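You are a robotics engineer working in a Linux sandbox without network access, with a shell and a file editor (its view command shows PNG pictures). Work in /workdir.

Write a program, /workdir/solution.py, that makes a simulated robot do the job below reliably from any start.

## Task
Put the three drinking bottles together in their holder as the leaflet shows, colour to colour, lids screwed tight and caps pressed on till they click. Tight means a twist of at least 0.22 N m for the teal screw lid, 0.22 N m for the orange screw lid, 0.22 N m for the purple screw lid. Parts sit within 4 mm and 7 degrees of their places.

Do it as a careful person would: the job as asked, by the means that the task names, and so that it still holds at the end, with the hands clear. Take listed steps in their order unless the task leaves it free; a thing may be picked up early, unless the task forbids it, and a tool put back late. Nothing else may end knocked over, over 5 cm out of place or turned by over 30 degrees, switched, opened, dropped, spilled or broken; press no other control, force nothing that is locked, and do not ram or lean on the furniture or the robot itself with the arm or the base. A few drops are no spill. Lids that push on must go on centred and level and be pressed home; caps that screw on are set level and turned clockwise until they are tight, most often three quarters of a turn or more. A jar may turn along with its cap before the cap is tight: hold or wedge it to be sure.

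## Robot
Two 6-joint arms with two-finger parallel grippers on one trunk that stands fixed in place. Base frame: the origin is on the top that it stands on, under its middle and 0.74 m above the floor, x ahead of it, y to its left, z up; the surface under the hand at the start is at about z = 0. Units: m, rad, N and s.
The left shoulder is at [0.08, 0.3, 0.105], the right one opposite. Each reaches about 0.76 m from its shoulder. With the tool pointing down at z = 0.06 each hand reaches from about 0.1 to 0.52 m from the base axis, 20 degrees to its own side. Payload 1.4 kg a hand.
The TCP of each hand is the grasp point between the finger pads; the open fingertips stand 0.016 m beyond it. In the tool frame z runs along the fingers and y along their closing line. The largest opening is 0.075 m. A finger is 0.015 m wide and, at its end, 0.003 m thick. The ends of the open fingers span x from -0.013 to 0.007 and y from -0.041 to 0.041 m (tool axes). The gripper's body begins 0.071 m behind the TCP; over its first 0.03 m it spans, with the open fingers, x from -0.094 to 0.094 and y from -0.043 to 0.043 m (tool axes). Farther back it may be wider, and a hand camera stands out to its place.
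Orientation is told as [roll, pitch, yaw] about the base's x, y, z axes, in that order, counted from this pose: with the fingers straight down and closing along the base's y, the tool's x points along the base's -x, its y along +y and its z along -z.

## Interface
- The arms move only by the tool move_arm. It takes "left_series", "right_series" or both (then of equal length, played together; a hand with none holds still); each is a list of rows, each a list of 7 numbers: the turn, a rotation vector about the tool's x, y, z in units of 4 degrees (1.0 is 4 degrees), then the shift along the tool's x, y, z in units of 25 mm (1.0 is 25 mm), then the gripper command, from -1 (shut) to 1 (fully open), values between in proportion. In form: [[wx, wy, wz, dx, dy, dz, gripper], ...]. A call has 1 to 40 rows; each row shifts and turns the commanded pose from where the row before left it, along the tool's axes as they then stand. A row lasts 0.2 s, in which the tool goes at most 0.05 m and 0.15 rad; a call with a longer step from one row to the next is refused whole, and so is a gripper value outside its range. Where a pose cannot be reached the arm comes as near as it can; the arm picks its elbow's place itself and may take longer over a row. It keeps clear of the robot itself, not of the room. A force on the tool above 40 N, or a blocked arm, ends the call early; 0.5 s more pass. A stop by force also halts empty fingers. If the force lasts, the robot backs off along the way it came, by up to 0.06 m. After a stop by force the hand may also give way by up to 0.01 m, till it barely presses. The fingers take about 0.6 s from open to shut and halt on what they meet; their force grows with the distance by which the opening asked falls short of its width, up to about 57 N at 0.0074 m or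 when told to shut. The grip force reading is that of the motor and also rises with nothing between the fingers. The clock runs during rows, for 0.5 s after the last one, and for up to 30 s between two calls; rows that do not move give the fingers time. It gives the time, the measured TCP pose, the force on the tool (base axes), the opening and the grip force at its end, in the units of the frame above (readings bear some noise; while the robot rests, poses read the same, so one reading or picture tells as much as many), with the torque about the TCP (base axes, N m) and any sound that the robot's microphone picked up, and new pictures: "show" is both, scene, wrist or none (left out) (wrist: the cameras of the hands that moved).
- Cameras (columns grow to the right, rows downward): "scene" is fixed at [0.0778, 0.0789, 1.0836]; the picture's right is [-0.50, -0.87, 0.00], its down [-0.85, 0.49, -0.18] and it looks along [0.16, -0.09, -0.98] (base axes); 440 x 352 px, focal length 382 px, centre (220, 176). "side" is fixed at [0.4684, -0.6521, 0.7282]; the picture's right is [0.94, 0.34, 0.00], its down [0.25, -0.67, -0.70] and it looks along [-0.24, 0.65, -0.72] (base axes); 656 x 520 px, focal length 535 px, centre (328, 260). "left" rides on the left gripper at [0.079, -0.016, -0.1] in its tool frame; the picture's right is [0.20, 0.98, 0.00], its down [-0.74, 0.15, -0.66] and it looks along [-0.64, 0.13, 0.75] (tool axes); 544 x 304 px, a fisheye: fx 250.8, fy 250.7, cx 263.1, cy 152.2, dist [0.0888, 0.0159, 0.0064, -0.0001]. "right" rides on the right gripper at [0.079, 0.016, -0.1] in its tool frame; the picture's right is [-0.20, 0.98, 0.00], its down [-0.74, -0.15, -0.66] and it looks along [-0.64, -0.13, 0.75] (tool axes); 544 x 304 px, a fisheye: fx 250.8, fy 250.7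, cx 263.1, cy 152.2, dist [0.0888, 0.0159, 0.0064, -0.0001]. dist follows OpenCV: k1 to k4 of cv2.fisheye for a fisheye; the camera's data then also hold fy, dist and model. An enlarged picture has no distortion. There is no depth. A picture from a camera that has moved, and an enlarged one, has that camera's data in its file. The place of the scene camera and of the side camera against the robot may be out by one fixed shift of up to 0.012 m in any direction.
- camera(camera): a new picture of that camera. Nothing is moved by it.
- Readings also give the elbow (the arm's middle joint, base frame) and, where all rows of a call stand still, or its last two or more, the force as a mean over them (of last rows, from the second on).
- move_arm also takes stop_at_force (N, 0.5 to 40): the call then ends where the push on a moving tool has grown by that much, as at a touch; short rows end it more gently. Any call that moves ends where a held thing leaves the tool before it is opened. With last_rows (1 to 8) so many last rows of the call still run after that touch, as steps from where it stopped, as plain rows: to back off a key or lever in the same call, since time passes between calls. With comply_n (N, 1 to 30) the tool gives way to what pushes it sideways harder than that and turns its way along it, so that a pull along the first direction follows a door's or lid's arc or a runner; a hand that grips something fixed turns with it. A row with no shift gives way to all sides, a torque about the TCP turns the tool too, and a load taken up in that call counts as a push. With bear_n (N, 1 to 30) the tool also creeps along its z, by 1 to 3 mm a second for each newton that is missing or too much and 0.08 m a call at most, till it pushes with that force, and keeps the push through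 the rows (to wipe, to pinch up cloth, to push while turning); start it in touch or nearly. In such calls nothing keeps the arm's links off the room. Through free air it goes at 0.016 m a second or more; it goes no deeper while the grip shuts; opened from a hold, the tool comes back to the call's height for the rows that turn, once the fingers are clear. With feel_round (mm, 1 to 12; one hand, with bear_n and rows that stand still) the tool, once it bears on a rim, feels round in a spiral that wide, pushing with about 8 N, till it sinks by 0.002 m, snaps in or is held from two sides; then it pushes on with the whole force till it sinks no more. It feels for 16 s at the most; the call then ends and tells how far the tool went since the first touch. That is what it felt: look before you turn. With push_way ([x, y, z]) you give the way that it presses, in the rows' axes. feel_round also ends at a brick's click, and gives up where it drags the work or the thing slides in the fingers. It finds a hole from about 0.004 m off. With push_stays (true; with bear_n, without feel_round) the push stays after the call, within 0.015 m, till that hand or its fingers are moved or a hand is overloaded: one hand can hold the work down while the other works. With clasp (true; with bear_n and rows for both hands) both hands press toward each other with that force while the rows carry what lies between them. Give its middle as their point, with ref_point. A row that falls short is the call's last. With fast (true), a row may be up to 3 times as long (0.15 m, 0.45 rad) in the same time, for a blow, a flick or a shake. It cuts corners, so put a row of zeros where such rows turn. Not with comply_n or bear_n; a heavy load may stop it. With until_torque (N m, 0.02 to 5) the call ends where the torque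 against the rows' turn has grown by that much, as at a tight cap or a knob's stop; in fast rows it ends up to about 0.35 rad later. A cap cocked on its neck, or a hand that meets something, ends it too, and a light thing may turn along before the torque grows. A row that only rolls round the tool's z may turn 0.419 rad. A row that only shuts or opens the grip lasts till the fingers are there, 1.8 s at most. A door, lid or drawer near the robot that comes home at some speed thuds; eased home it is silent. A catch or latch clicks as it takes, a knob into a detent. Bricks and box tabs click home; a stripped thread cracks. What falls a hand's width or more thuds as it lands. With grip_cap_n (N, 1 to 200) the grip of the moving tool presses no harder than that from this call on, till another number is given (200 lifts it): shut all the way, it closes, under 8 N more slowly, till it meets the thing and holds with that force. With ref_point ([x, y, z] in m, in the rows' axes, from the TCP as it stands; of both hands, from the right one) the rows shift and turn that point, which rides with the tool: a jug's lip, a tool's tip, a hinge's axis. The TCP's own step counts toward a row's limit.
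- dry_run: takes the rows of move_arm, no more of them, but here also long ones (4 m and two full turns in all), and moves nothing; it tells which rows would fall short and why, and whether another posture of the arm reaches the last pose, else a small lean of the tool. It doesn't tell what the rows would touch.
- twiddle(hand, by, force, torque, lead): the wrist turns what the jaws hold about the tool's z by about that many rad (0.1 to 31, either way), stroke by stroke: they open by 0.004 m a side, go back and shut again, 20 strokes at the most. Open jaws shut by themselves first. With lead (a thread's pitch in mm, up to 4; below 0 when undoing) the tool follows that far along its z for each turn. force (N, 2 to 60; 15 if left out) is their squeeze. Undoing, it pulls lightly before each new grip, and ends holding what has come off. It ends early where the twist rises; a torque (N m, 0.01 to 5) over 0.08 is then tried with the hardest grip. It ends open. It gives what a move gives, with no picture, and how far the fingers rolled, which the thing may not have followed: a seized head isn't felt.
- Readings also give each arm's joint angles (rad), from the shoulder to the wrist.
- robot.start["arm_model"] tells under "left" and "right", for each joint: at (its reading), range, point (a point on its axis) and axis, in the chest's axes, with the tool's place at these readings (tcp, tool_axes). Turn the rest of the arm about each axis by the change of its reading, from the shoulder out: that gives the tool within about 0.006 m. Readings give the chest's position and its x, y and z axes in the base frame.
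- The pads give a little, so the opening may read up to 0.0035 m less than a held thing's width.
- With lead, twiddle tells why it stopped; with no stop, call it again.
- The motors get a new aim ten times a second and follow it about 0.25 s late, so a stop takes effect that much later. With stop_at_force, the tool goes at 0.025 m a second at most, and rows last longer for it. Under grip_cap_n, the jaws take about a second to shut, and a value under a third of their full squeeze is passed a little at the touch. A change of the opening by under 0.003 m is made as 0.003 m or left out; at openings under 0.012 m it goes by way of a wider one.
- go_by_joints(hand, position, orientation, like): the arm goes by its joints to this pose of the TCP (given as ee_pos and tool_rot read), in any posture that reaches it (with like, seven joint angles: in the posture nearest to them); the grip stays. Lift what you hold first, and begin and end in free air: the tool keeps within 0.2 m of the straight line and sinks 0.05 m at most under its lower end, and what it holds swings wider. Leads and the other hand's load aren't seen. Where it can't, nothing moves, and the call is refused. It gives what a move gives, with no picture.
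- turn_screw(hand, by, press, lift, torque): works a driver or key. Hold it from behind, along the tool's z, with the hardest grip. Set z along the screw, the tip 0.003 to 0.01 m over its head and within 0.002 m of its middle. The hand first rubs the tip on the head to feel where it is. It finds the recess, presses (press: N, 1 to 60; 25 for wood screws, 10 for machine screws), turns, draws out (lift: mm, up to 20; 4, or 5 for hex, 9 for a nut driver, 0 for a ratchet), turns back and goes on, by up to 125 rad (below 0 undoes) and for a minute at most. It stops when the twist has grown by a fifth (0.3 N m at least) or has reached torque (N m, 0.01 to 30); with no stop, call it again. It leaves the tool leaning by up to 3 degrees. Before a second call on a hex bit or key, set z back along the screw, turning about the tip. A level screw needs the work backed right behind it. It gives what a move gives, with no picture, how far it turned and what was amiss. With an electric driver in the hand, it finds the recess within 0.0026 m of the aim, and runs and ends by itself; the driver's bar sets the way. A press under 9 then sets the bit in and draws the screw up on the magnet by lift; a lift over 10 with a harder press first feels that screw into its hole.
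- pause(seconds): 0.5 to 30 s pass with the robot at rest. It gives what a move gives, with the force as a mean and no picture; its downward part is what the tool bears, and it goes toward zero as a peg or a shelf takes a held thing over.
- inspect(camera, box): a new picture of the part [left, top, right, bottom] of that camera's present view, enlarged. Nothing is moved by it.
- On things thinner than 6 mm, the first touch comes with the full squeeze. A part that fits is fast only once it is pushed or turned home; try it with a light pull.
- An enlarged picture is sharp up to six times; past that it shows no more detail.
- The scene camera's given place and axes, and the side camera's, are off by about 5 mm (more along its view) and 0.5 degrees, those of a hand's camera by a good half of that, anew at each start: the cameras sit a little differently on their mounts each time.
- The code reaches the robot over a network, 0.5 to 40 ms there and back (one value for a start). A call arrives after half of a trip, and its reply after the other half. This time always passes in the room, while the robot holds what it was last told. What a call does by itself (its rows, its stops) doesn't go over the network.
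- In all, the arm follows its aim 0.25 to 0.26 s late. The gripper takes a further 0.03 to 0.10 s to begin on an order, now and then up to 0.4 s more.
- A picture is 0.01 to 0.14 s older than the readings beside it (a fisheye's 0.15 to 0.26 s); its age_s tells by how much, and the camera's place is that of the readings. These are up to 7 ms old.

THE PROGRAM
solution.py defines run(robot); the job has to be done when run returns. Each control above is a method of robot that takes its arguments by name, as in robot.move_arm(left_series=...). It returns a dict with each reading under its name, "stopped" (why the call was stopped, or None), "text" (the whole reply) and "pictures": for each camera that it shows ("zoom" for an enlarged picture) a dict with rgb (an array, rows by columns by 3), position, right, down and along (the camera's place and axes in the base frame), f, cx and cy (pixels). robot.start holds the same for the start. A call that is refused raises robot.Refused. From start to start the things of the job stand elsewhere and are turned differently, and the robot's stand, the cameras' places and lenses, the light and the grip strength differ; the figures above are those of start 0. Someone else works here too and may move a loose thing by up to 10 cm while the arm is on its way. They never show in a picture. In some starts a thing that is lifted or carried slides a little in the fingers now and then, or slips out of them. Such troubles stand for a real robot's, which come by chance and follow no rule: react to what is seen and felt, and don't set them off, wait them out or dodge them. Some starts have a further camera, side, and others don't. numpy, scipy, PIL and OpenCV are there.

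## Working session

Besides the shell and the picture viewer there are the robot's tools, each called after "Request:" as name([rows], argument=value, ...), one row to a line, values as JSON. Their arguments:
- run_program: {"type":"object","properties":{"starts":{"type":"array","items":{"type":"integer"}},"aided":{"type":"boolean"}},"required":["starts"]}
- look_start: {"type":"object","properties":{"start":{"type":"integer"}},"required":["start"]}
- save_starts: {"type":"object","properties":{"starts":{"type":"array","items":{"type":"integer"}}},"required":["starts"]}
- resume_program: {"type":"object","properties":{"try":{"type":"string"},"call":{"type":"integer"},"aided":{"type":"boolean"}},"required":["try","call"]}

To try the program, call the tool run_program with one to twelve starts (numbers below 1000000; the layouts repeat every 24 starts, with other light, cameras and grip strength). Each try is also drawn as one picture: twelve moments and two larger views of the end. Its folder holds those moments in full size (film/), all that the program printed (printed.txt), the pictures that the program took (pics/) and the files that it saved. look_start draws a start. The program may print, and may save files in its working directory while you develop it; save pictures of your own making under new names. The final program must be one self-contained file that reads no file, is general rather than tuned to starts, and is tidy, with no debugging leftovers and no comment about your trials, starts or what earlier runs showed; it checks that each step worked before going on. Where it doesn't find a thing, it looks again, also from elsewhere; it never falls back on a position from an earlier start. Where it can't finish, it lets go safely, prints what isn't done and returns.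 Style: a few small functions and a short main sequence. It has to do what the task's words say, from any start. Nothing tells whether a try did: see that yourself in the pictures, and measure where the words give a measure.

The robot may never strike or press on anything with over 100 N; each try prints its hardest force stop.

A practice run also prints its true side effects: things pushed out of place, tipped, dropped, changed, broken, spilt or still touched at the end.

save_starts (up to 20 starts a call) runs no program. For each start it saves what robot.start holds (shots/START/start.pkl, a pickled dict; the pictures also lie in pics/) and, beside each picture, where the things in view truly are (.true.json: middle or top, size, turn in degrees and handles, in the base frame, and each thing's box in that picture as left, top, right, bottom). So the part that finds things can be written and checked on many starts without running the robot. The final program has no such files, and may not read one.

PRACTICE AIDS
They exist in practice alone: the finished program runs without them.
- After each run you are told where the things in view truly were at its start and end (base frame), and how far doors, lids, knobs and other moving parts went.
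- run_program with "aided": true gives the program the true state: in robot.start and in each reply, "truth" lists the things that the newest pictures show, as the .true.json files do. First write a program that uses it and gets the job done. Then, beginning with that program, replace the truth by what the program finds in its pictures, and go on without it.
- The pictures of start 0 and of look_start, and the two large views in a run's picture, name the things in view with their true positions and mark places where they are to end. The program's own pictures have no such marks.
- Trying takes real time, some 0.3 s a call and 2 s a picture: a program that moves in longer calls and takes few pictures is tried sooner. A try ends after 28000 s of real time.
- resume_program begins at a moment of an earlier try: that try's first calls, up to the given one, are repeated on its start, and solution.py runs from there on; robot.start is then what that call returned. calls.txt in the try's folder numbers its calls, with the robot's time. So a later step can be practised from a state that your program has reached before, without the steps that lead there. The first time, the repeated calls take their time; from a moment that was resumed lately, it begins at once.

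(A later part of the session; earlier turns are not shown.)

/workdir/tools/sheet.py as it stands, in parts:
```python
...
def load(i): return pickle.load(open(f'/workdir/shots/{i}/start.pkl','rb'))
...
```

View /workdir/view/o1.png

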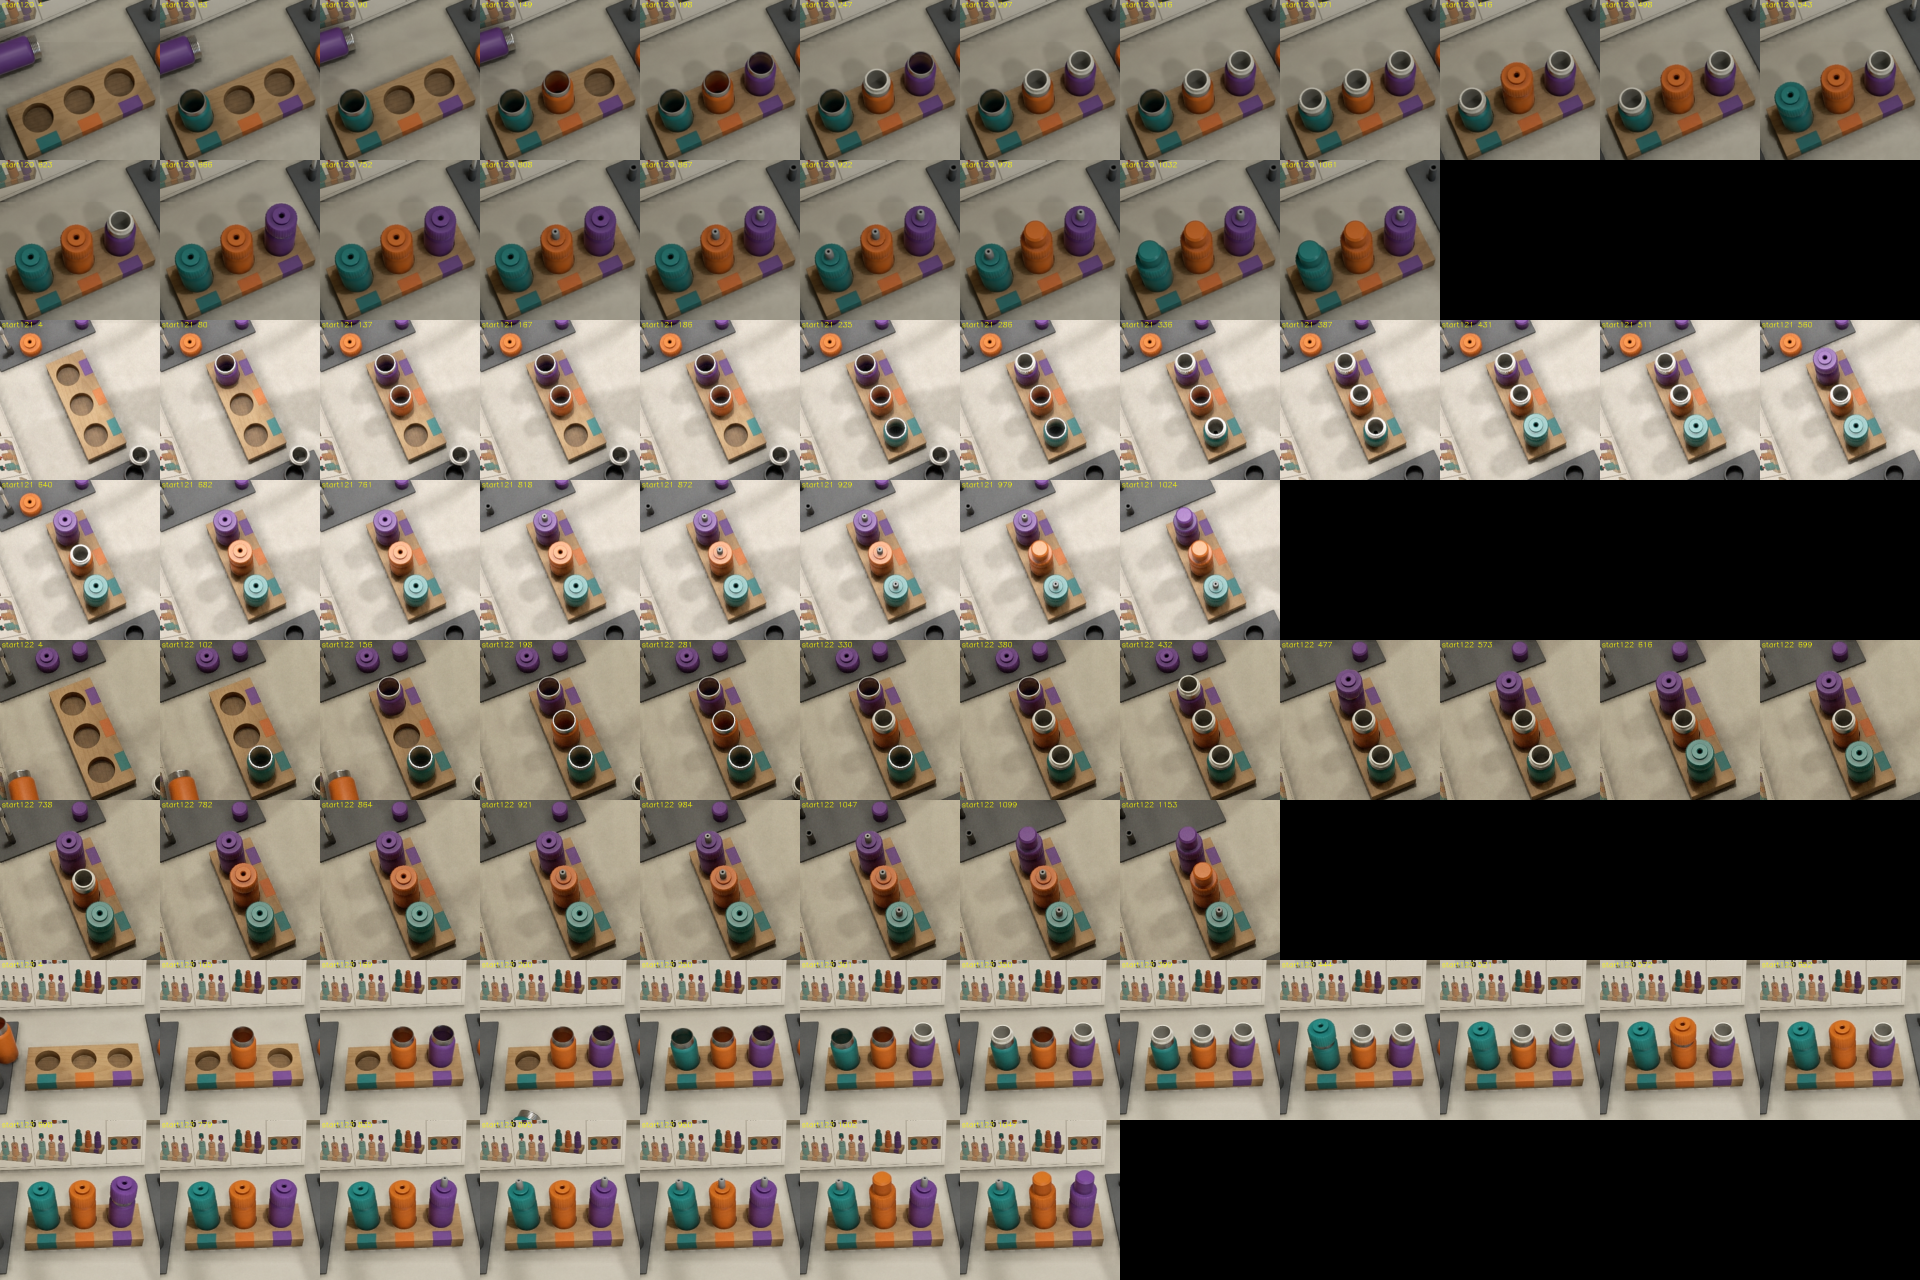

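View /workdir/view/o2.png

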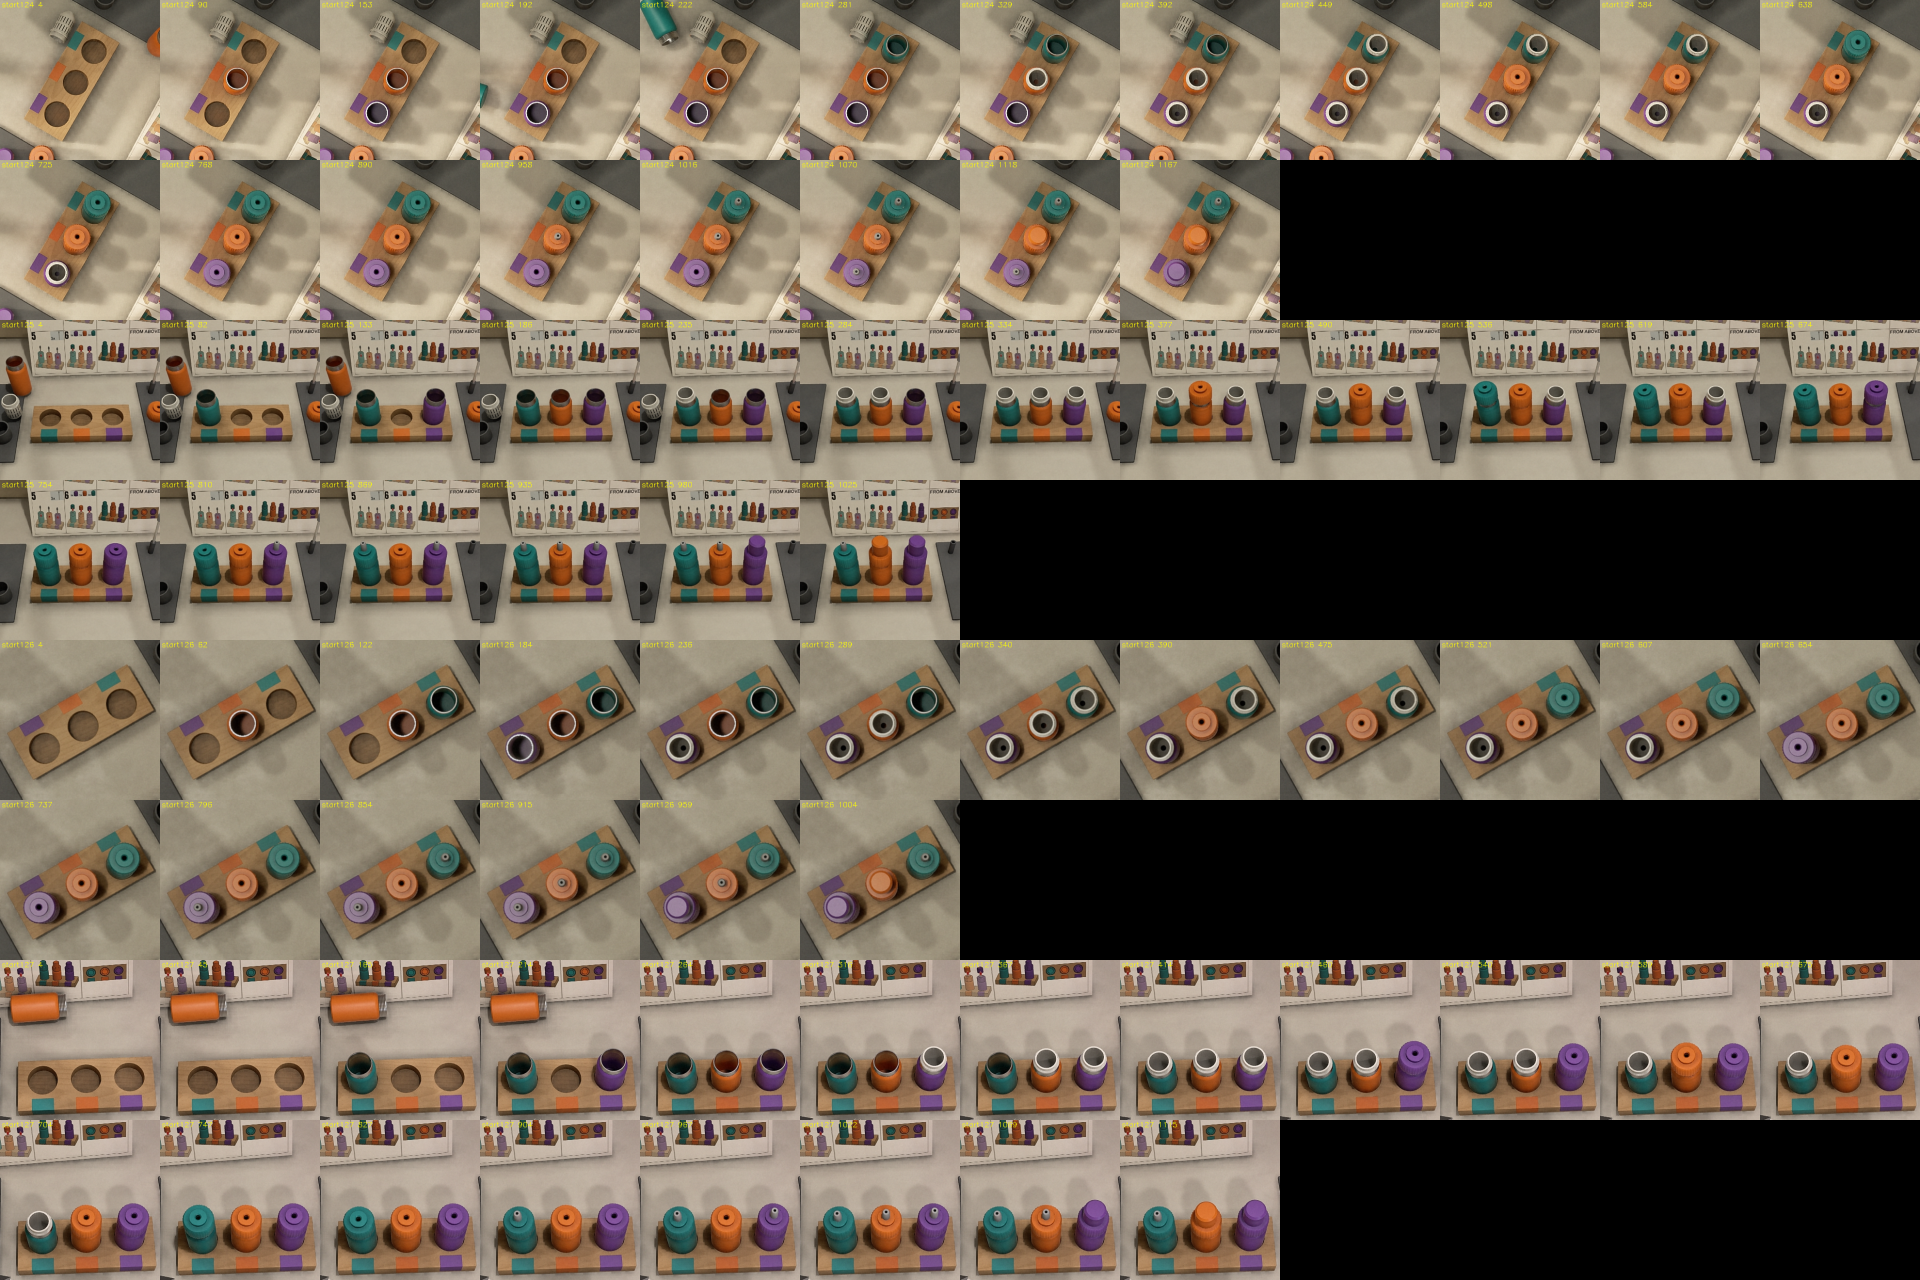

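View /workdir/view/o3.png

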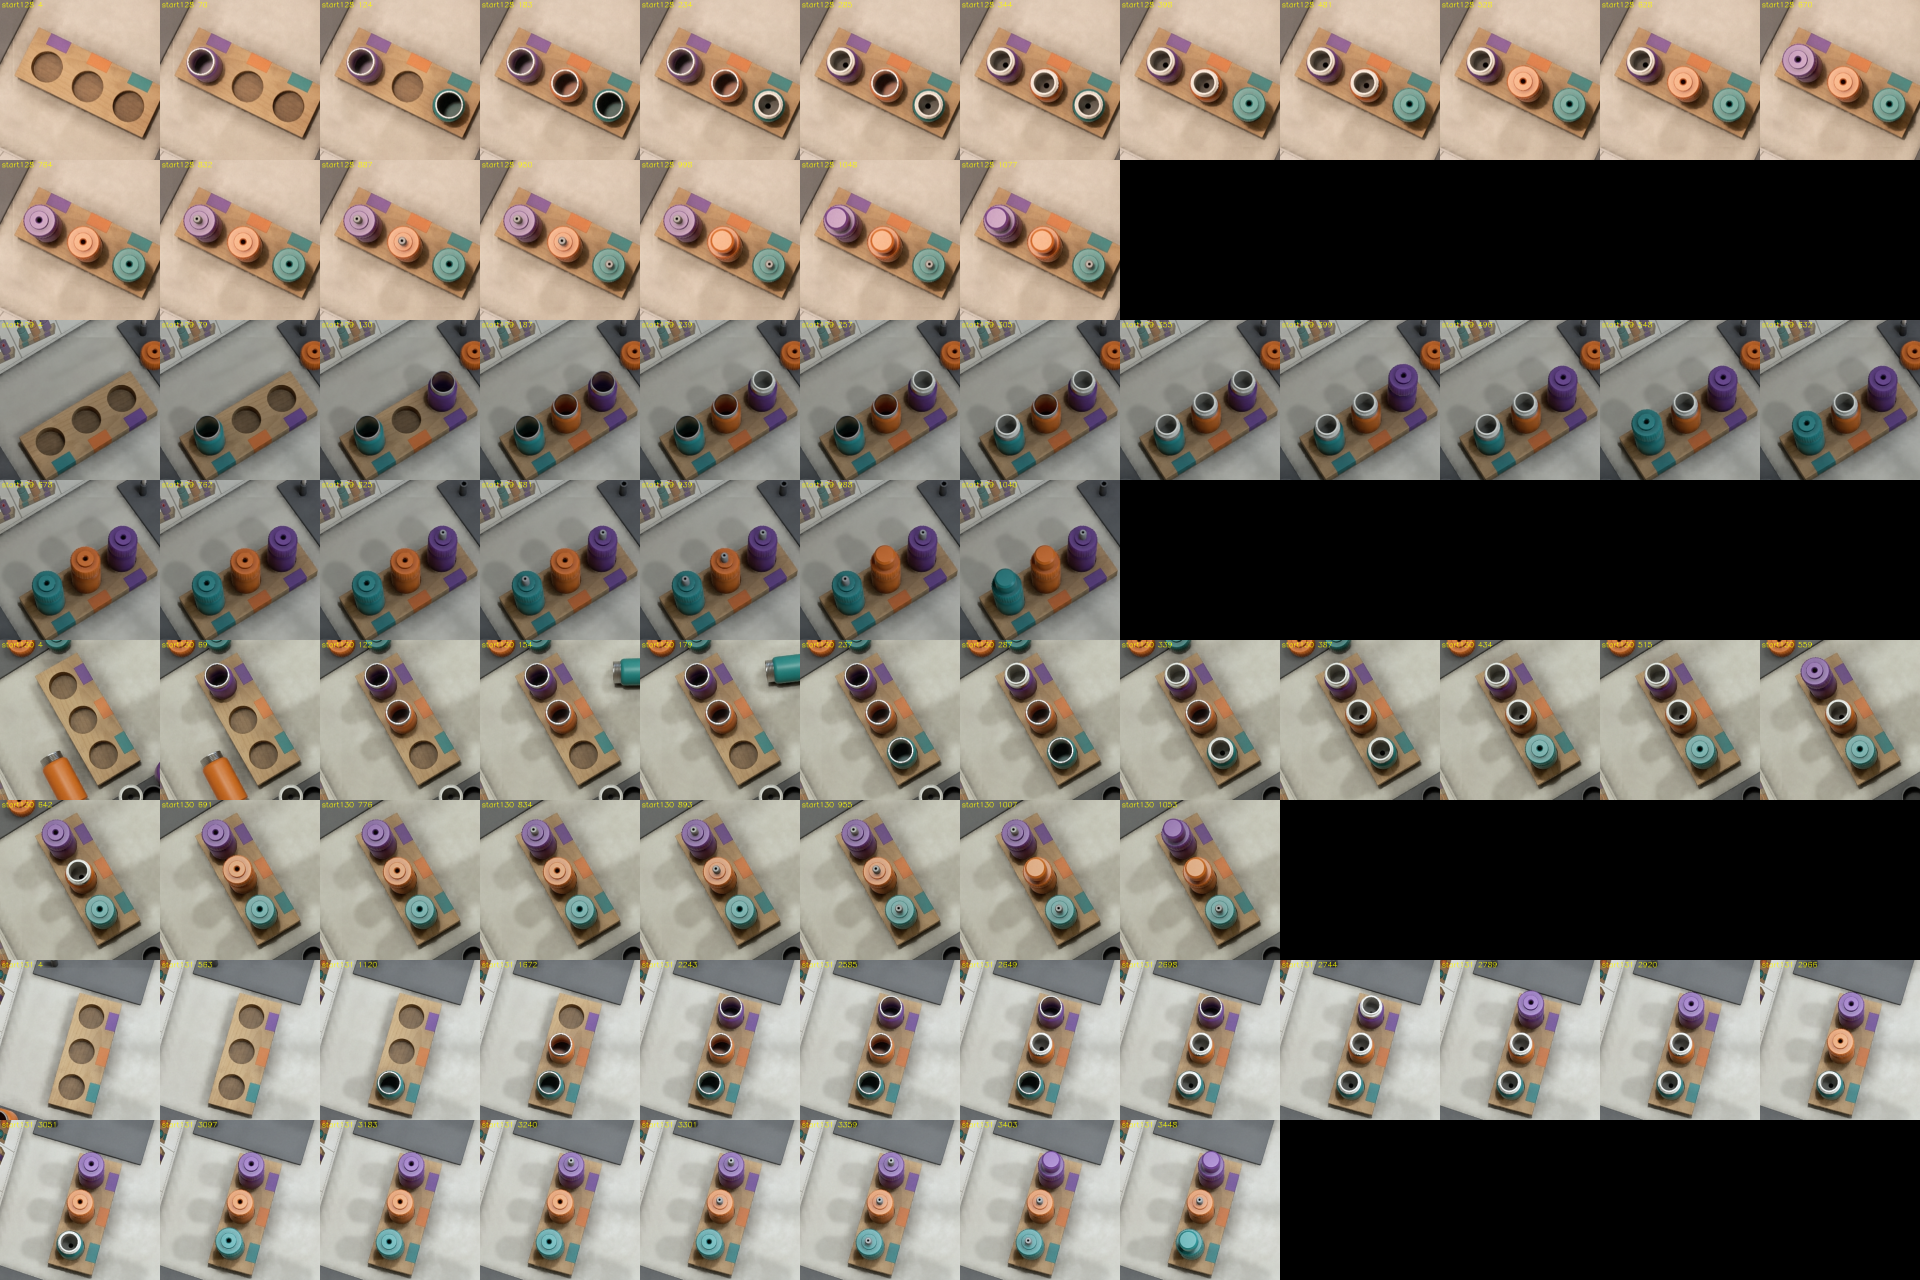

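```bash
cd /workdir; cat dev/x16.py; cat tools/mont.py; python - <<'EOF'
import glob,os,json,subprocess
run='039_start131'
fs=sorted(glob.glob(f'/workdir/runs/{run}/pics/*.json'),key=lambda f:int(os.path.basename(f).split('_')[0]))
s=json.load(open(f'/workdir/runs/{run}/pics/000_scene.json'))
out=[]
for f in fs:
    n=int(os.path.basename(f).split('_')[0]); j=json.load(open(f))
    if 13<=n<=130 and not (j['position']==s['position'] and abs(j['f']/s['f']-3)<0.05): out.append(f[:-4]+'png')
print(len(out))
subprocess.run(['python','/workdir/tools/mont.py','/workdir/view/m.png','6','0.5',*out])
EOF
```

```text
__name__='x'
exec(open('/workdir/dev/x14.py').read())
World.follow_things=_follow_things; World.take_in=_take_in
mode=sys.argv[1]
if 'old' in mode: far_fetched=lambda *a: False
ref,=restore('/workdir/runs/038_start92/ck_lid_547.pkl')
ROBOT.start=pickle.load(open(f'/workdir/shots/{start}/start.pkl','rb'))
w=World(ROBOT); locate_cameras(w); L,Rr=w.arms
def err(n,r=''):
    out=[]
    for a,b in zip(w.arms,ref.arms):
        qs=b.joints_for(ref.holder.pose()@pose([[0,0,0.16],[0,0.08*a.side,0.16],[0.05,0.25*a.side,0.06]])@spin(Y,np.pi-0.6))
        e=[step_between(inv(ref.holder.pose())@b.tool_at(q),inv(w.holder.pose())@a.tool_at(q)) for q in qs]
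        out+=[a.name,np.round([norm(x[:3])/MM for x in e]),round(max(norm(x[3:]) for x in e)/DEG,1)]
    print(n,*out,r,flush=True)
wide={tuple(np.round(pic(n)['position'],3)):n for n in files if 'zoom' not in files[n] and n<500}
w.take_in(over(w,5)); skip=14
for n in sorted(files):
    if n<=skip or 46<n<212 or n>490: continue
    p=pic(n)
    if n==212:
        for pl,b in zip(w.places['bottle'],w.parts['bottle']): b.reset(pl.local,spread(.7,.7),w.holder)
    if p['position'][2]>0.9:
        if abs(p['f']/s['f']-3)<0.05:
            if 'loosen' in mode and n in (231,264,291,389):
                for a in w.arms: a.doubt()
            w.jolt_loose(1); w.take_in(over(w,n)); skip=[k for k in sorted(files) if k>=n][8]
        continue
    m=min(wide.items(),key=lambda kv:norm(np.array(kv[0])-p['position']))
    if norm(np.array(m[0])-p['position'])>0.002: continue
    arm=L if 'left' in files[m[1]] else Rr
    w.other(arm).settle_at(w.other(arm).parked); arm.width=WIDE
    v=hand(w,arm,n)
    if 'zoom' in files[n]:
        t=min((t for t in w.needed if t.found),key=lambda t:norm(v.pixels(t.middle()[None])[0]-v.size/2)); r=w.follow_things(v,[t])[t]
    else: w.take_in(v); r=''
    if arm is Rr: err(n,r)
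import sys,cv2,numpy as np,os
out,cols,sc=sys.argv[1],int(sys.argv[2]),float(sys.argv[3])
ims=[]
for f in sys.argv[4:]:
    im=cv2.imread(f)
    if sc!=1: im=cv2.resize(im,None,fx=sc,fy=sc,interpolation=cv2.INTER_CUBIC if sc>1 else cv2.INTER_AREA)
    cv2.putText(im,os.path.basename(f)[:-4],(3,14),0,0.5,(0,255,255),1)
    ims.append(im)
H=max(i.shape[0] for i in ims);W=max(i.shape[1] for i in ims)
ims=[cv2.copyMakeBorder(i,0,H-i.shape[0],0,W-i.shape[1],cv2.BORDER_CONSTANT) for i in ims]
while len(ims)%cols: ims.append(np.zeros_like(ims[0]))
cv2.imwrite(out,np.vstack([np.hstack(ims[k:k+cols]) for k in range(0,len(ims),cols)]))
16
```

View /workdir/view/m.png

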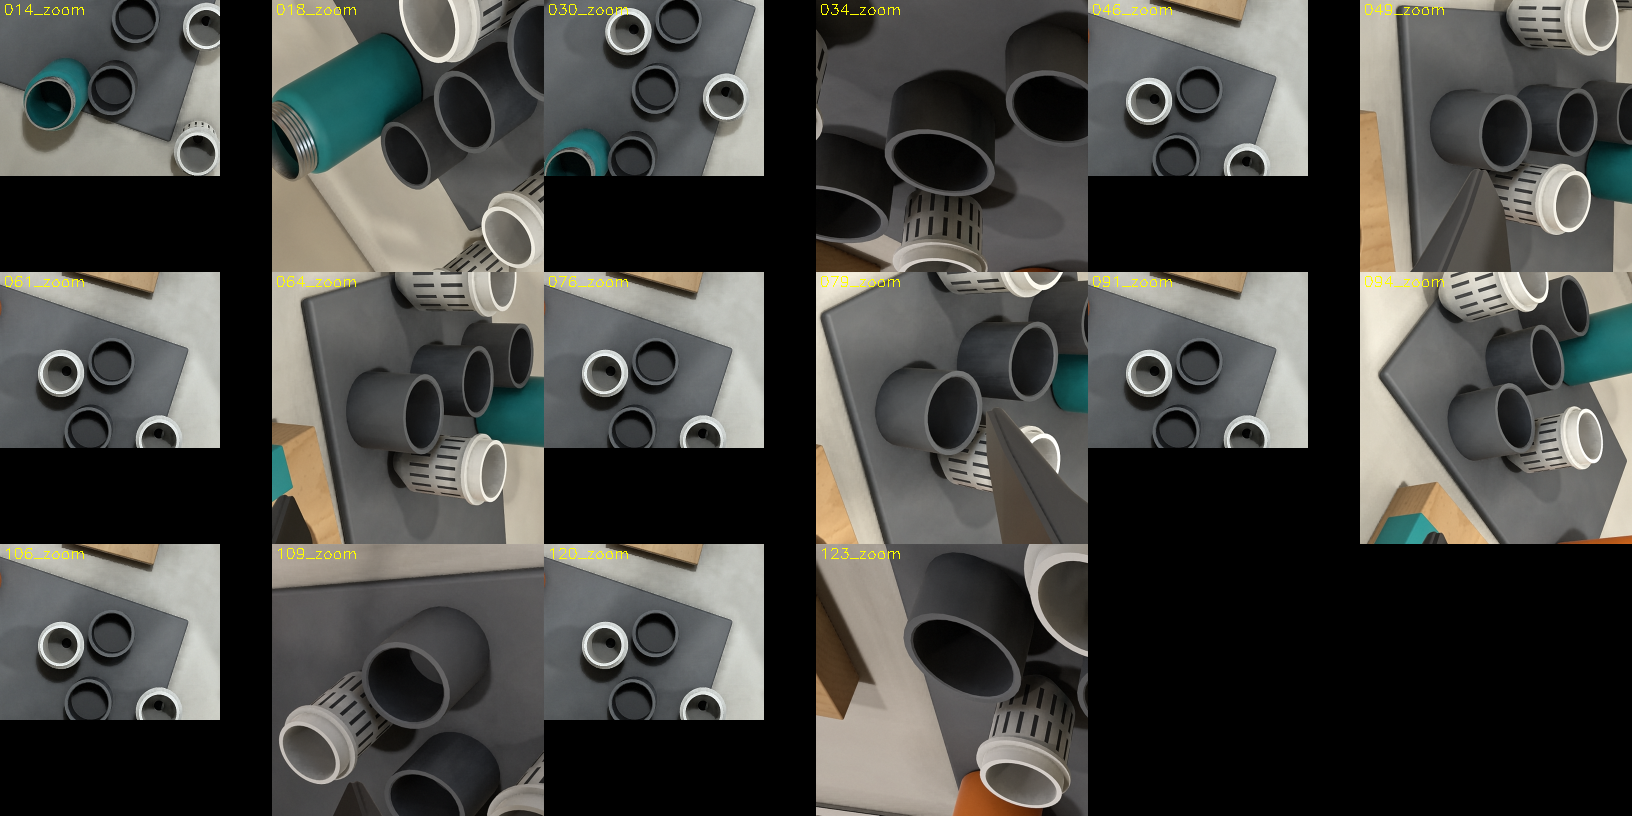

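```bash
cd /workdir; cat dev/x14.py; ls shots | tr '\n' ' '; ls runs | tr '\n' ' '; sed -n 1,226p src/p2_shapes.py | grep -n -i -E "basket|cup|marks" 
```

```text
"""vision-only replay of a tidy run's pictures"""
exec(open('/workdir/dev/load.py').read())
from tops import image
run,start='036_start92','92'
class R(_R): pass
ROBOT=R(); ROBOT.start=pickle.load(open(f'/workdir/shots/{start}/start.pkl','rb')); ROBOT.log=[0]
T={t['name']+str(k):t for k,t in enumerate(pickle.load(open('/workdir/runs/038_start92/log.pkl','rb'))[0][2]['truth'])}
files={int(os.path.basename(f).split('_')[0]):f for f in glob.glob(f'/workdir/runs/{run}/pics/*.png') if not os.path.basename(f).startswith('000')}
def pic(n):
    p=json.load(open(files[n][:-3]+'json')); p['rgb']=cv2.imread(files[n])[...,::-1].copy(); return p
s=ROBOT.start['pictures']['scene']
def put(arm,p):
    F=frame_of(p); arm.reading=F@inv(arm.mount); arm.settle_at(arm.inverse(arm.reading)); return F
def hand(w,arm,n,wide=None):
    p=pic(n); ROBOT.base=n
    F=put(arm,pic(wide) if wide else p)
    return View(w,p,arm.camera,inv(arm.reading@arm.mount)@frame_of(p))
def over(w,n):
    ns=[k for k in sorted(files) if k>=n][:9]; ROBOT.base=n
    for a in w.arms: a.settle_at(a.parked)
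    rgb=image([(k//3,k%3,files[m]) for k,m in enumerate(ns)])[...,::-1].copy()
    return View(w,{'rgb':rgb,**{k:3*s[k] for k in ('f','cx','cy')}},w.scene,pose())
def scene(w,n):
    ROBOT.base=n; return View(w,pic(n),w.scene,pose())
def cal(w):
    for a in w.arms: print('     ',a.name,(a.offset/DEG).round(1),(np.sqrt(np.diag(w.belief.P)[a.slot])/DEG).round(2),(a.parent.local[:3,3]/MM).round(1))
if __name__=='__main__':
    for ck in ('basket_163','lid_547'):
        w,=restore(f'/workdir/runs/038_start92/ck_{ck}.pkl'); cal(w)
    ROBOT.start=pickle.load(open(f'/workdir/shots/{start}/start.pkl','rb'))
    w=World(ROBOT); locate_cameras(w); L,Rr=w.arms
    w.take_in(over(w,5))
    for n in sorted(files):
        if 14<n<46:
            p=pic(n)
            if p['position'][2]>0.9: w.follow_things(scene(w,n))
            else:
                arm=L if 'left' in files[n] else Rr
                w.other(arm).settle_at(w.other(arm).parked); arm.width=WIDE
                w.take_in(hand(w,arm,n)); print(n,arm.name); cal(w)
    os.system('cp /tmp/w/ov/0026.jpg /tmp/w/ov/0031.jpg /workdir/view/')
0 1 10 100 101 102 103 104 105 106 107 108 109 11 110 111 112 113 114 115 116 117 12 13 14 15 16 17 18 19 2 20 21 23 3 4 5 6 7 77 8 9 92 003_start9 004_start0 005_start0 006_start0 006_start23 006_start3 006_start8 007_start10 008_start10 008_start21 009_start0 009_start11 009_start15 009_start16 009_start19 009_start2 009_start21 009_start23 009_start4 009_start7 010_start5 011_start5 012_start5 013_start5 014_start5 015_start5 016_start5 017_start5 018_start5 019_start5 020_start5 021_start1 021_start10 021_start11 021_start13 021_start15 021_start16 021_start17 021_start19 021_start2 021_start21 021_start4 021_start7 022_start15 023_start0 023_start10 023_start5 024_start0 024_start1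 024_start13 024_start15 024_start19 024_start21 024_start4 024_start7 025_start13 025_start16 025_start26 025_start27 025_start30 025_start31 025_start32 025_start35 025_start36 025_start38 025_start4 025_start42 026_start38 027_start38 028_start38 029_start38 030_start13 030_start16 030_start17 030_start20 030_start23 030_start28 030_start30 030_start36 030_start4 030_start42 030_start43 030_start9 031_start1 031_start10 031_start12 031_start15 031_start16 031_start20 031_start23 031_start3 031_start5 031_start7 032_start12 033_start12 034_start12 035_start48 035_start49 035_start50 035_start55 035_start56 035_start58 035_start59 035_start61 035_start62 035_start66 035_start67 035_start69 036_start46 036_start75 036_start76 036_start77 036_start78 036_start81 036_start84 036_start87 036_start88 036_start89 036_start92 036_start95 038_start106 038_start77 038_start92 039_start120 039_start121 039_start122 039_start123 039_start124 039_start125 039_start126 039_start127 039_start128 039_start129 039_start130 039_start131 5:    """A solid in its own axes. Its marks are surface points by paint, where None is the part's own paint."""
27:        self.marks = {paint: np.vstack([r * radial(around(12)) + h * Z for r, h in group]) * MM
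79:    def __init__(self, size, lines, marks, **other_marks):
80:        self.half, self.marks = np.array(size) / 2, {None: marks, **other_marks}
111:        self.half, self.middle, self.reach, self.radius, self.marks = np.zeros(3), np.zeros(3), 0.06, 0.04, {}
128:    "basket": Turned([(0, 0, 0), (9, 0, 1), (20.3, 14, 1), (20.3, 62, 0), (23.8, 62, 1), (23.8, 64.5, 1),
142:    "cup": Turned([(0, 0, 0), (24, 0, 1), (24, 42, 1), (21.5, 42, 1), (21.5, 1, 0), (0, 1, 0)],
161:         "basket": Seat("bottle", 0.052, 0.062, 0.058, 0.016, 0.002),
174:        self.paint = colour or {"holder": "wood", "cup": "dark", "sleeve": "dark"}.get(kind, "white")
```

Request:
save_starts(starts=[120,121,122,123,124,125,126,127,128,129,130,131])

```text
shots/120: start.pkl, pics/000_scene.true.json, pics/000_right.true.json, pics/000_left.true.json, pics/000_side.true.json
shots/121: start.pkl, pics/000_scene.true.json, pics/000_right.true.json, pics/000_left.true.json, pics/000_side.true.json
shots/122: start.pkl, pics/000_scene.true.json, pics/000_right.true.json, pics/000_left.true.json, pics/000_side.true.json
shots/123: start.pkl, pics/000_scene.true.json, pics/000_right.true.json, pics/000_left.true.json, pics/000_side.true.json
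shots/124: start.pkl, pics/000_scene.true.json, pics/000_right.true.json, pics/000_left.true.json, pics/000_side.true.json
shots/125: start.pkl, pics/000_scene.true.json, pics/000_right.true.json, pics/000_left.true.json, pics/000_side.true.json
shots/126: start.pkl, pics/000_scene.true.json, pics/000_right.true.json, pics/000_left.true.json, pics/000_side.true.json
shots/127: start.pkl, pics/000_scene.true.json, pics/000_right.true.json, pics/000_left.true.json, pics/000_side.true.json
shots/128: start.pkl, pics/000_scene.true.json, pics/000_right.true.json, pics/000_left.true.json, pics/000_side.true.json
shots/129: start.pkl, pics/000_scene.true.json, pics/000_right.true.json, pics/000_left.true.json, pics/000_side.true.json
shots/130: start.pkl, pics/000_scene.true.json, pics/000_right.true.json, pics/000_left.true.json, pics/000_side.true.json
shots/131: start.pkl, pics/000_scene.true.json, pics/000_right.true.json, pics/000_left.true.json, pics/000_side.true.json
```

Request:
save_starts(starts=[46,75,76,78,81,84,87,88,89,95,48,49,50,55,56,58,59,61,62,66])

```text
shots/46: start.pkl, pics/000_scene.true.json, pics/000_right.true.json, pics/000_left.true.json, pics/000_side.true.json
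shots/75: start.pkl, pics/000_scene.true.json, pics/000_right.true.json, pics/000_left.true.json, pics/000_side.true.json
shots/76: start.pkl, pics/000_scene.true.json, pics/000_right.true.json, pics/000_left.true.json, pics/000_side.true.json
shots/78: start.pkl, pics/000_scene.true.json, pics/000_right.true.json, pics/000_left.true.json, pics/000_side.true.json
shots/81: start.pkl, pics/000_scene.true.json, pics/000_right.true.json, pics/000_left.true.json, pics/000_side.true.json
shots/84: start.pkl, pics/000_scene.true.json, pics/000_right.true.json, pics/000_left.true.json, pics/000_side.true.json
shots/87: start.pkl, pics/000_scene.true.json, pics/000_right.true.json, pics/000_left.true.json, pics/000_side.true.json
shots/88: start.pkl, pics/000_scene.true.json, pics/000_right.true.json, pics/000_left.true.json, pics/000_side.true.json
shots/89: start.pkl, pics/000_scene.true.json, pics/000_right.true.json, pics/000_left.true.json, pics/000_side.true.json
shots/95: start.pkl, pics/000_scene.true.json, pics/000_right.true.json, pics/000_left.true.json, pics/000_side.true.json
shots/48: start.pkl, pics/000_scene.true.json, pics/000_right.true.json, pics/000_left.true.json, pics/000_side.true.json
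shots/49: start.pkl, pics/000_scene.true.json, pics/000_right.true.json, pics/000_left.true.json, pics/000_side.true.json
shots/50: start.pkl, pics/000_scene.true.json, pics/000_right.true.json, pics/000_left.true.json, pics/000_side.true.json
shots/55: start.pkl, pics/000_scene.true.json, pics/000_right.true.json, pics/000_left.true.json, pics/000_side.true.json
shots/56: start.pkl, pics/000_scene.true.json, pics/000_right.true.json, pics/000_left.true.json, pics/000_side.true.json
shots/58: start.pkl, pics/000_scene.true.json, pics/000_right.true.json, pics/000_left.true.json, pics/000_side.true.json
shots/59: start.pkl, pics/000_scene.true.json, pics/000_right.true.json, pics/000_left.true.json, pics/000_side.true.json
shots/61: start.pkl, pics/000_scene.true.json, pics/000_right.true.json, pics/000_left.true.json, pics/000_side.true.json
shots/62: start.pkl, pics/000_scene.true.json, pics/000_right.true.json, pics/000_left.true.json, pics/000_side.true.json
shots/66: start.pkl, pics/000_scene.true.json, pics/000_right.true.json, pics/000_left.true.json, pics/000_side.true.json
```

```bash
cd /workdir; sed -n 1,30p src/p2_shapes.py; sed -n 120,226p src/p2_shapes.py; cat dev/load.py; python -c "
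import json;print(json.load(open('/workdir/shots/131/pics/000_scene.true.json')))" | cut -c1-900
```

```text
# ---------------------------------------------------------------------------------------------- shapes

class Shape:
    """A solid in its own axes. Its marks are surface points by paint, where None is the part's own paint."""

    def hides(self, points, eye):
        """Which of the points this solid hides from the eye."""
        way = unit(eye - points)
        along = ((self.middle - points) * way).sum(1)
        half = np.sqrt(np.maximum(self.reach ** 2 + along ** 2 - ((self.middle - points) ** 2).sum(1), 0))
        first, last = np.maximum(along - half, 0.5 * MM), np.minimum(along + half, norm(eye - points, axis=1))
        hidden = (half > 0) & (last > first)
        depth = first[hidden, None] + (last - first)[hidden, None] * np.linspace(0, 1, 48) ** 1.5
        samples = points[hidden, None] + way[hidden, None] * depth[..., None]
        hidden[hidden] = (self.distance(samples) < -0.3 * MM).any(1)
        return hidden


class Turned(Shape):
    """A round part. Its profile lists radius and height in mm, and whether a crease shows there."""
    CELL = 0.25 * MM

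    def __init__(self, profile, rings, **other_rings):
        profile = np.array(profile, float)
        self.corners, self.creased = profile[:, :2] * MM, profile[:, 2] > 0
        self.marks = {paint: np.vstack([r * radial(around(12)) + h * Z for r, h in group]) * MM
                      for paint, group in {None: rings, **other_rings}.items()}
        self.sides = np.roll(self.corners, -1, 0) - self.corners
        self.normals = unit(self.sides[:, ::-1] * [1, -1])


COLOURS = ("teal", "orange", "purple")
POCKETS = {colour: np.array([0.01, y, 0]) for colour, y in zip(COLOURS, (0.086, 0, -0.086))}
SHAPES = {
    "bottle": Turned([(0, 0, 0), (26.7, 0, 1), (29, 2.5, 0), (29, 91, 0), (27.5, 95, 0), (25.3, 97.7, 0),
                      (23.7, 99.3, 1), (23.7, 112.5, 0), (23.1, 114, 1), (21.7, 114, 1), (21.7, 99, 0), (26, 94, 0),
                      (26, 4, 0), (0, 4, 0)], [(29, 10), (29, 35), (29, 60), (29, 85), (27.5, 95), (15, 0), (15, 4)]),
    "basket": Turned([(0, 0, 0), (9, 0, 1), (20.3, 14, 1), (20.3, 62, 0), (23.8, 62, 1), (23.8, 64.5, 1),
                      (20.4, 64.5, 1), (20.4, 74, 1), (17.8, 74, 1), (17.8, 15, 0), (8, 3, 0), (0, 3, 0)],
                     [(15, 7), (20.3, 17), (20.3, 38), (20.3, 58), (22, 64.5), (19.1, 74)]),
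    "lid": Turned([(24.5, 0, 1), (28.4, 0, 1), (28.5, 25.4, 0), (26.1, 29, 1), (16, 29, 1), (16, 35, 1), (15, 36, 1),
                   (6.3, 36, 1), (4.5, 34.2, 1), (4.5, 26, 1), (24.5, 26, 0)],
                  [(28.5, 8), (28.5, 20), (22, 29), (11, 36), (15, 26)]),
    "straw": Turned([(0, 0, 0), (3, 0, 0), (4, 3, 0), (4, 128, 0), (7, 128, 1), (7, 145.5, 0), (5.5, 150, 1),
                     (2.4, 150, 1), (2.4, 140, 0), (0, 140, 0)], [(4, 70), (4, 90), (4, 110)]),
    "sleeved straw": Turned([(0, 0, 0), (7, 0, 1), (7, 46, 1), (4, 46, 1), (4, 128, 0), (7, 128, 1), (7, 145.5, 0),
                             (5.5, 150, 1), (2.4, 150, 1), (2.4, 140, 0), (0, 140, 0)],
                            [(4, 70), (4, 90), (4, 110)], dark=[(7, 15), (7, 35)]),
    "sleeve": Turned([(0, 0, 0), (7, 0, 1), (7, 46, 1), (4.7, 46, 1), (4.7, 1, 0), (0, 1, 0)], [(7, 15), (7, 35)]),
    "cap": Turned([(16.3, 0, 1), (19.5, 0, 1), (19.5, 32, 1), (16, 36, 1), (0, 36, 0), (0, 33, 0), (16.3, 33, 0)],
                  [(19.5, 8), (19.5, 24), (11, 36), (8, 33)]),
    "cup": Turned([(0, 0, 0), (24, 0, 1), (24, 42, 1), (21.5, 42, 1), (21.5, 1, 0), (0, 1, 0)],
                  [(24, 20), (22.7, 42), (21.5, 30)]),
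    "holder": Block((0.104, 0.27, 0.034), [circle(x, y, 0.03, 0.034) for x, y, _ in POCKETS.values()]
                    + [rectangle(-0.04, y, 0.012, 0.022, 0.034)[[3, 0, 1]] for _, y, _ in POCKETS.values()],
                    grid((-0.04, 0, 0.042), (-0.125, -0.043, 0.043, 0.125), [0.034]),
                    **{colour: grid((-0.046, -0.035), (y - 0.013, y, y + 0.013), [0.034])
                       for colour, (_, y, _) in POCKETS.items()}),
    "fingers": Fingers([(-7.8, 36.2, 5), (-38.6, 37.9, -30)], [(8.4, 38.4, 14), (8.6, 42.5, -8)],
                       [(8.8, 43.5, -15), (8.9, 57.1, -48)]),
    "leaflet": Block((0.305, 0.43, 0.004), [], None),
    "next bench": Block((0.7, 0.3, 0.1), [], None),
    "next job": Block((0.1, 0.3, 0.52), [], None),
}

# In the leaflet's order: what each part sits on and how high over that one's foot. Then how far over this
# place the part is still clear of everything, where the close fit begins, where the fingers leave it, and
# how far off centre it may come in.
Seat = collections.namedtuple("Seat", "on height clear fit leave play")
SEATS = {"bottle": Seat("holder", 0.008, 0.026, 0.026, 0, 0.001),
         "basket": Seat("bottle", 0.052, 0.062, 0.058, 0.016, 0.002),
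         "lid": Seat("bottle", 0.103, 0.023, 0.0135, 0.009, 0.0008),
         "straw": Seat("lid", -0.092, 0.128, 0.128, 0, 0.0008),
         "cap": Seat("lid", 0.029, 0.029, 0.007, 0.001, 0.001)}


class Thing(Frame):
    """Something on the table. It is no obstacle and hides nothing until it has been found."""

    def __init__(self, belief, kind, colour=None):
        super().__init__(belief, pose(), spread(0, 0))
        self.kind, self.colour, self.shape = kind, colour, SHAPES["sleeved straw" if kind == "straw" else kind]
        self.name = f"{colour} {kind}" if colour else kind
        self.paint = colour or {"holder": "wood", "cup": "dark", "sleeve": "dark"}.get(kind, "white")
        self.found, self.trust, self.looks, self.mishaps = False, 0, 0, 0

    def middle(self):
        return carry(self.pose(), self.shape.middle[None])[0]

    def hull(self):
        return carry(self.pose(), self.shape.hull()[:, :3])

    def jolt(self, size):
        """Allow that it has slid in the fingers, or that it or what it sits in has been nudged."""
        if isinstance(self.parent, Thing):
            self.parent.jolt(min(size, 3))
            self.loosen(size * spread(0.1, 0.2))
        elif self.parent:
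            self.loosen_in(self.parent.pose(), size * spread([1, 0.15, 1], [0.5, 1.4, 0.5]))
        else:
            lean = 0.2 * size * (self.kind != "holder")
            self.loosen_in(pose(self.middle()), size * spread([1, 1, lean / 2], [lean, lean, 0.5]))

    def turn_over(self):
        """Suppose that it lies the other way round."""
        flip, F = slide(Z, self.shape.height) @ spin(Y, np.pi), np.eye(len(self.belief.P))
        F[self.slot, self.slot] = adjoint(flip)
        self.local, self.belief.P = self.local @ flip, F @ self.belief.P @ F.T

    def suppositions(self):
        """What may have happened to it if it does not show as expected, each with the gain in fit that it needs."""
        fallen = self.mishaps and self.kind in SEATS and not self.parent
        return [(lambda: self.jolt(3), 0.07), (lambda: self.jolt(7), 0.07)] + [(self.turn_over, 0.14)] * bool(fallen)

    def doubt(self):
        """Allow that it, or what it sits in, has been moved."""
        if isinstance(self.parent, Thing):
            return self.parent.doubt()
        self.trust, self.looks = min(self.trust, 0.1), 0
        self.jolt(8)


class Place:
    """Where a part of one kind belongs at the bottle of one colour, once the place before it is done."""

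    def __init__(self, kind, colour, seat, before):
        self.colour, self.name, self.seat, self.before = colour, f"{kind} ({colour})", seat, before
        self.local = pose(POCKETS[colour] * (kind == "bottle") + SEATS[kind].height * Z)
        self.part, self.done = None, False

    def pose(self, above=0):
        return self.seat.pose() @ self.local @ slide(Z, above)

    def is_open(self):
        return not self.done and (self.before is None or self.before.done)

"""offline loader: exec the src modules + harness in this namespace"""
import sys, glob, os, tempfile, time, pickle, json
sys.path[:0] = ['/workdir/dev', '/workdir/tools']
os.makedirs('/tmp/w', exist_ok=True); os.chdir('/tmp/w')
exec(''.join(open(f).read() for f in sorted(glob.glob('/workdir/' + os.environ.get('SRC', 'src') + '/p[1-9]*.py'))) + open('/workdir/dev/harness.py').read())
class _R:
    log = [0]; base = 0; start = None
    class Refused(Exception): pass
ROBOT = _R()
from truth import truth
from dbg import nearest, report
def note(*a):
    if not os.environ.get("QUIET"): print("   ", *a)

class Stop(BaseException): pass
class Replay:
    """returns the logged replies of a run, whatever is asked"""
    class Refused(Exception): pass
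    def __init__(s, run):
        s.dir = f'/workdir/runs/{run}'; s.L = pickle.load(open(s.dir + '/log.pkl', 'rb'))
        s.start = s.L[0][2]; s.base = 0; s.until = 10 ** 9
        files = sorted((f for f in glob.glob(s.dir + '/pics/*.png') if not os.path.basename(f).startswith('000')), key=lambda f: int(os.path.basename(f).split('_')[0]))
        calls = [i for i, l in enumerate(s.L) if l[0] in ('inspect', 'camera')]
        assert len(files) == len(calls), (len(files), len(calls))
        s.files = dict(zip(calls, files))
    def picture(s, i):
        p = json.load(open(s.files[i][:-3] + 'json')); p['rgb'] = cv2.imread(s.files[i])[..., ::-1].copy()
        return p
    def __getattr__(s, n):
        if n.startswith('__') or n == 'troubles': raise AttributeError(n)
        def f(**k):
            i = len(s.log)
            if i > s.until: raise Stop
            name, _, r, _ = s.L[i]
            if name != n: print('diverged at', i, name, n); raise Stop
            if i in s.files: r = dict(r, pictures={'zoom' if n == 'inspect' else k['camera']: s.picture(i)})
            s.log.append((n, k, r, 0)); return r
        return f
VIEWS = {}
_vi = View.__init__
def _vinit(self, world, picture, camera, offset):
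    _vi(self, world, picture, camera, offset)
    if picture is not ROBOT.start['pictures'].get('scene') and all(picture is not p for p in ROBOT.start['pictures'].values()):
        VIEWS['last'] = self
        if len(ROBOT.log) - 1 == VIEWS.get('stop'): raise Stop
View.__init__ = _vinit
def replay(run, until, view=False, ck=None):
    """the world as it stood after call `until` (with view: just as that call's picture came in)"""
    global ROBOT
    ROBOT = Replay(run)
    cks = {int(f.split('_')[-1][:-4]): f for f in glob.glob(ROBOT.dir + '/ck_*_*.pkl')}
    n = max(k for k in cks if k < until) if ck is None else ck
    w, = restore(cks[n]); ROBOT.base = 0; ROBOT.log = ROBOT.L[:n + 1]; ROBOT.until = until
    VIEWS['stop'] = until if view else None
    kind = os.path.basename(cks[n]).split('_')[1]
    try:
        kinds = list(w.places)
        for kind in kinds[kinds.index(kind):]:
            while any(p.is_open() for p in w.places[kind]): attempt(w, advance, kind, [p for p in w.places[kind] if p.is_open()])
            attempt(w, clear_hands)
    except Stop: pass
    VIEWS['stop'] = None
    return w
def sig(t, other=None):
    H = t.jacobian_against(other); return np.sqrt(np.diag(H @ t.belief.P @ H.T)) / spread(1, 1)
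def show(view, name='m', sc=1):
    cv2.imwrite(f'/workdir/view/{name}.png', overlay(view, sc))
{'time_s': 0.0, 'things': [{'name': 'teal drinking bottle', 'centre': [0.372, 0.493, 0.065], 'size': [0.058, 0.058, 0.114], 'yaw': -179.0, 'tilt': 0, 'foot_top_z': [0.008, 0.122], 'box': [159, 278, 182, 302]}, {'name': 'white fruit basket', 'centre': [0.219, 0.51, 0.037], 'size': [0.046, 0.046, 0.074], 'yaw': 1.0, 'tilt': 0, 'foot_top_z': [0.0, 0.074], 'box': [209, 299, 225, 318]}, {'name': 'white straw', 'centre': [0.472, -0.089, 0.083], 'size': [0.014, 0.014, 0.15], 'yaw': -92.0, 'tilt': 0, 'foot_top_z': [0.008, 0.158], 'box': [187, 96, 193, 111]}, {'name': 'orange drinking bottle', 'centre': [0.475, 0.311, 0.065], 'size': [0.058, 0.058, 0.114], 'yaw': -26.0, 'tilt': 0, 'foot_top_z': [0.008, 0.122], 'box': [144, 214, 168, 233]}, {'name': 'white fruit basket', 'centre': [0.242, 0.388, 0.045], 'size': [0.046, 0.046, 0.074], 'yaw': 122.0, 'tilt': 0, 'foot_top_z': [0.008, 0.082], 'box': [2
```

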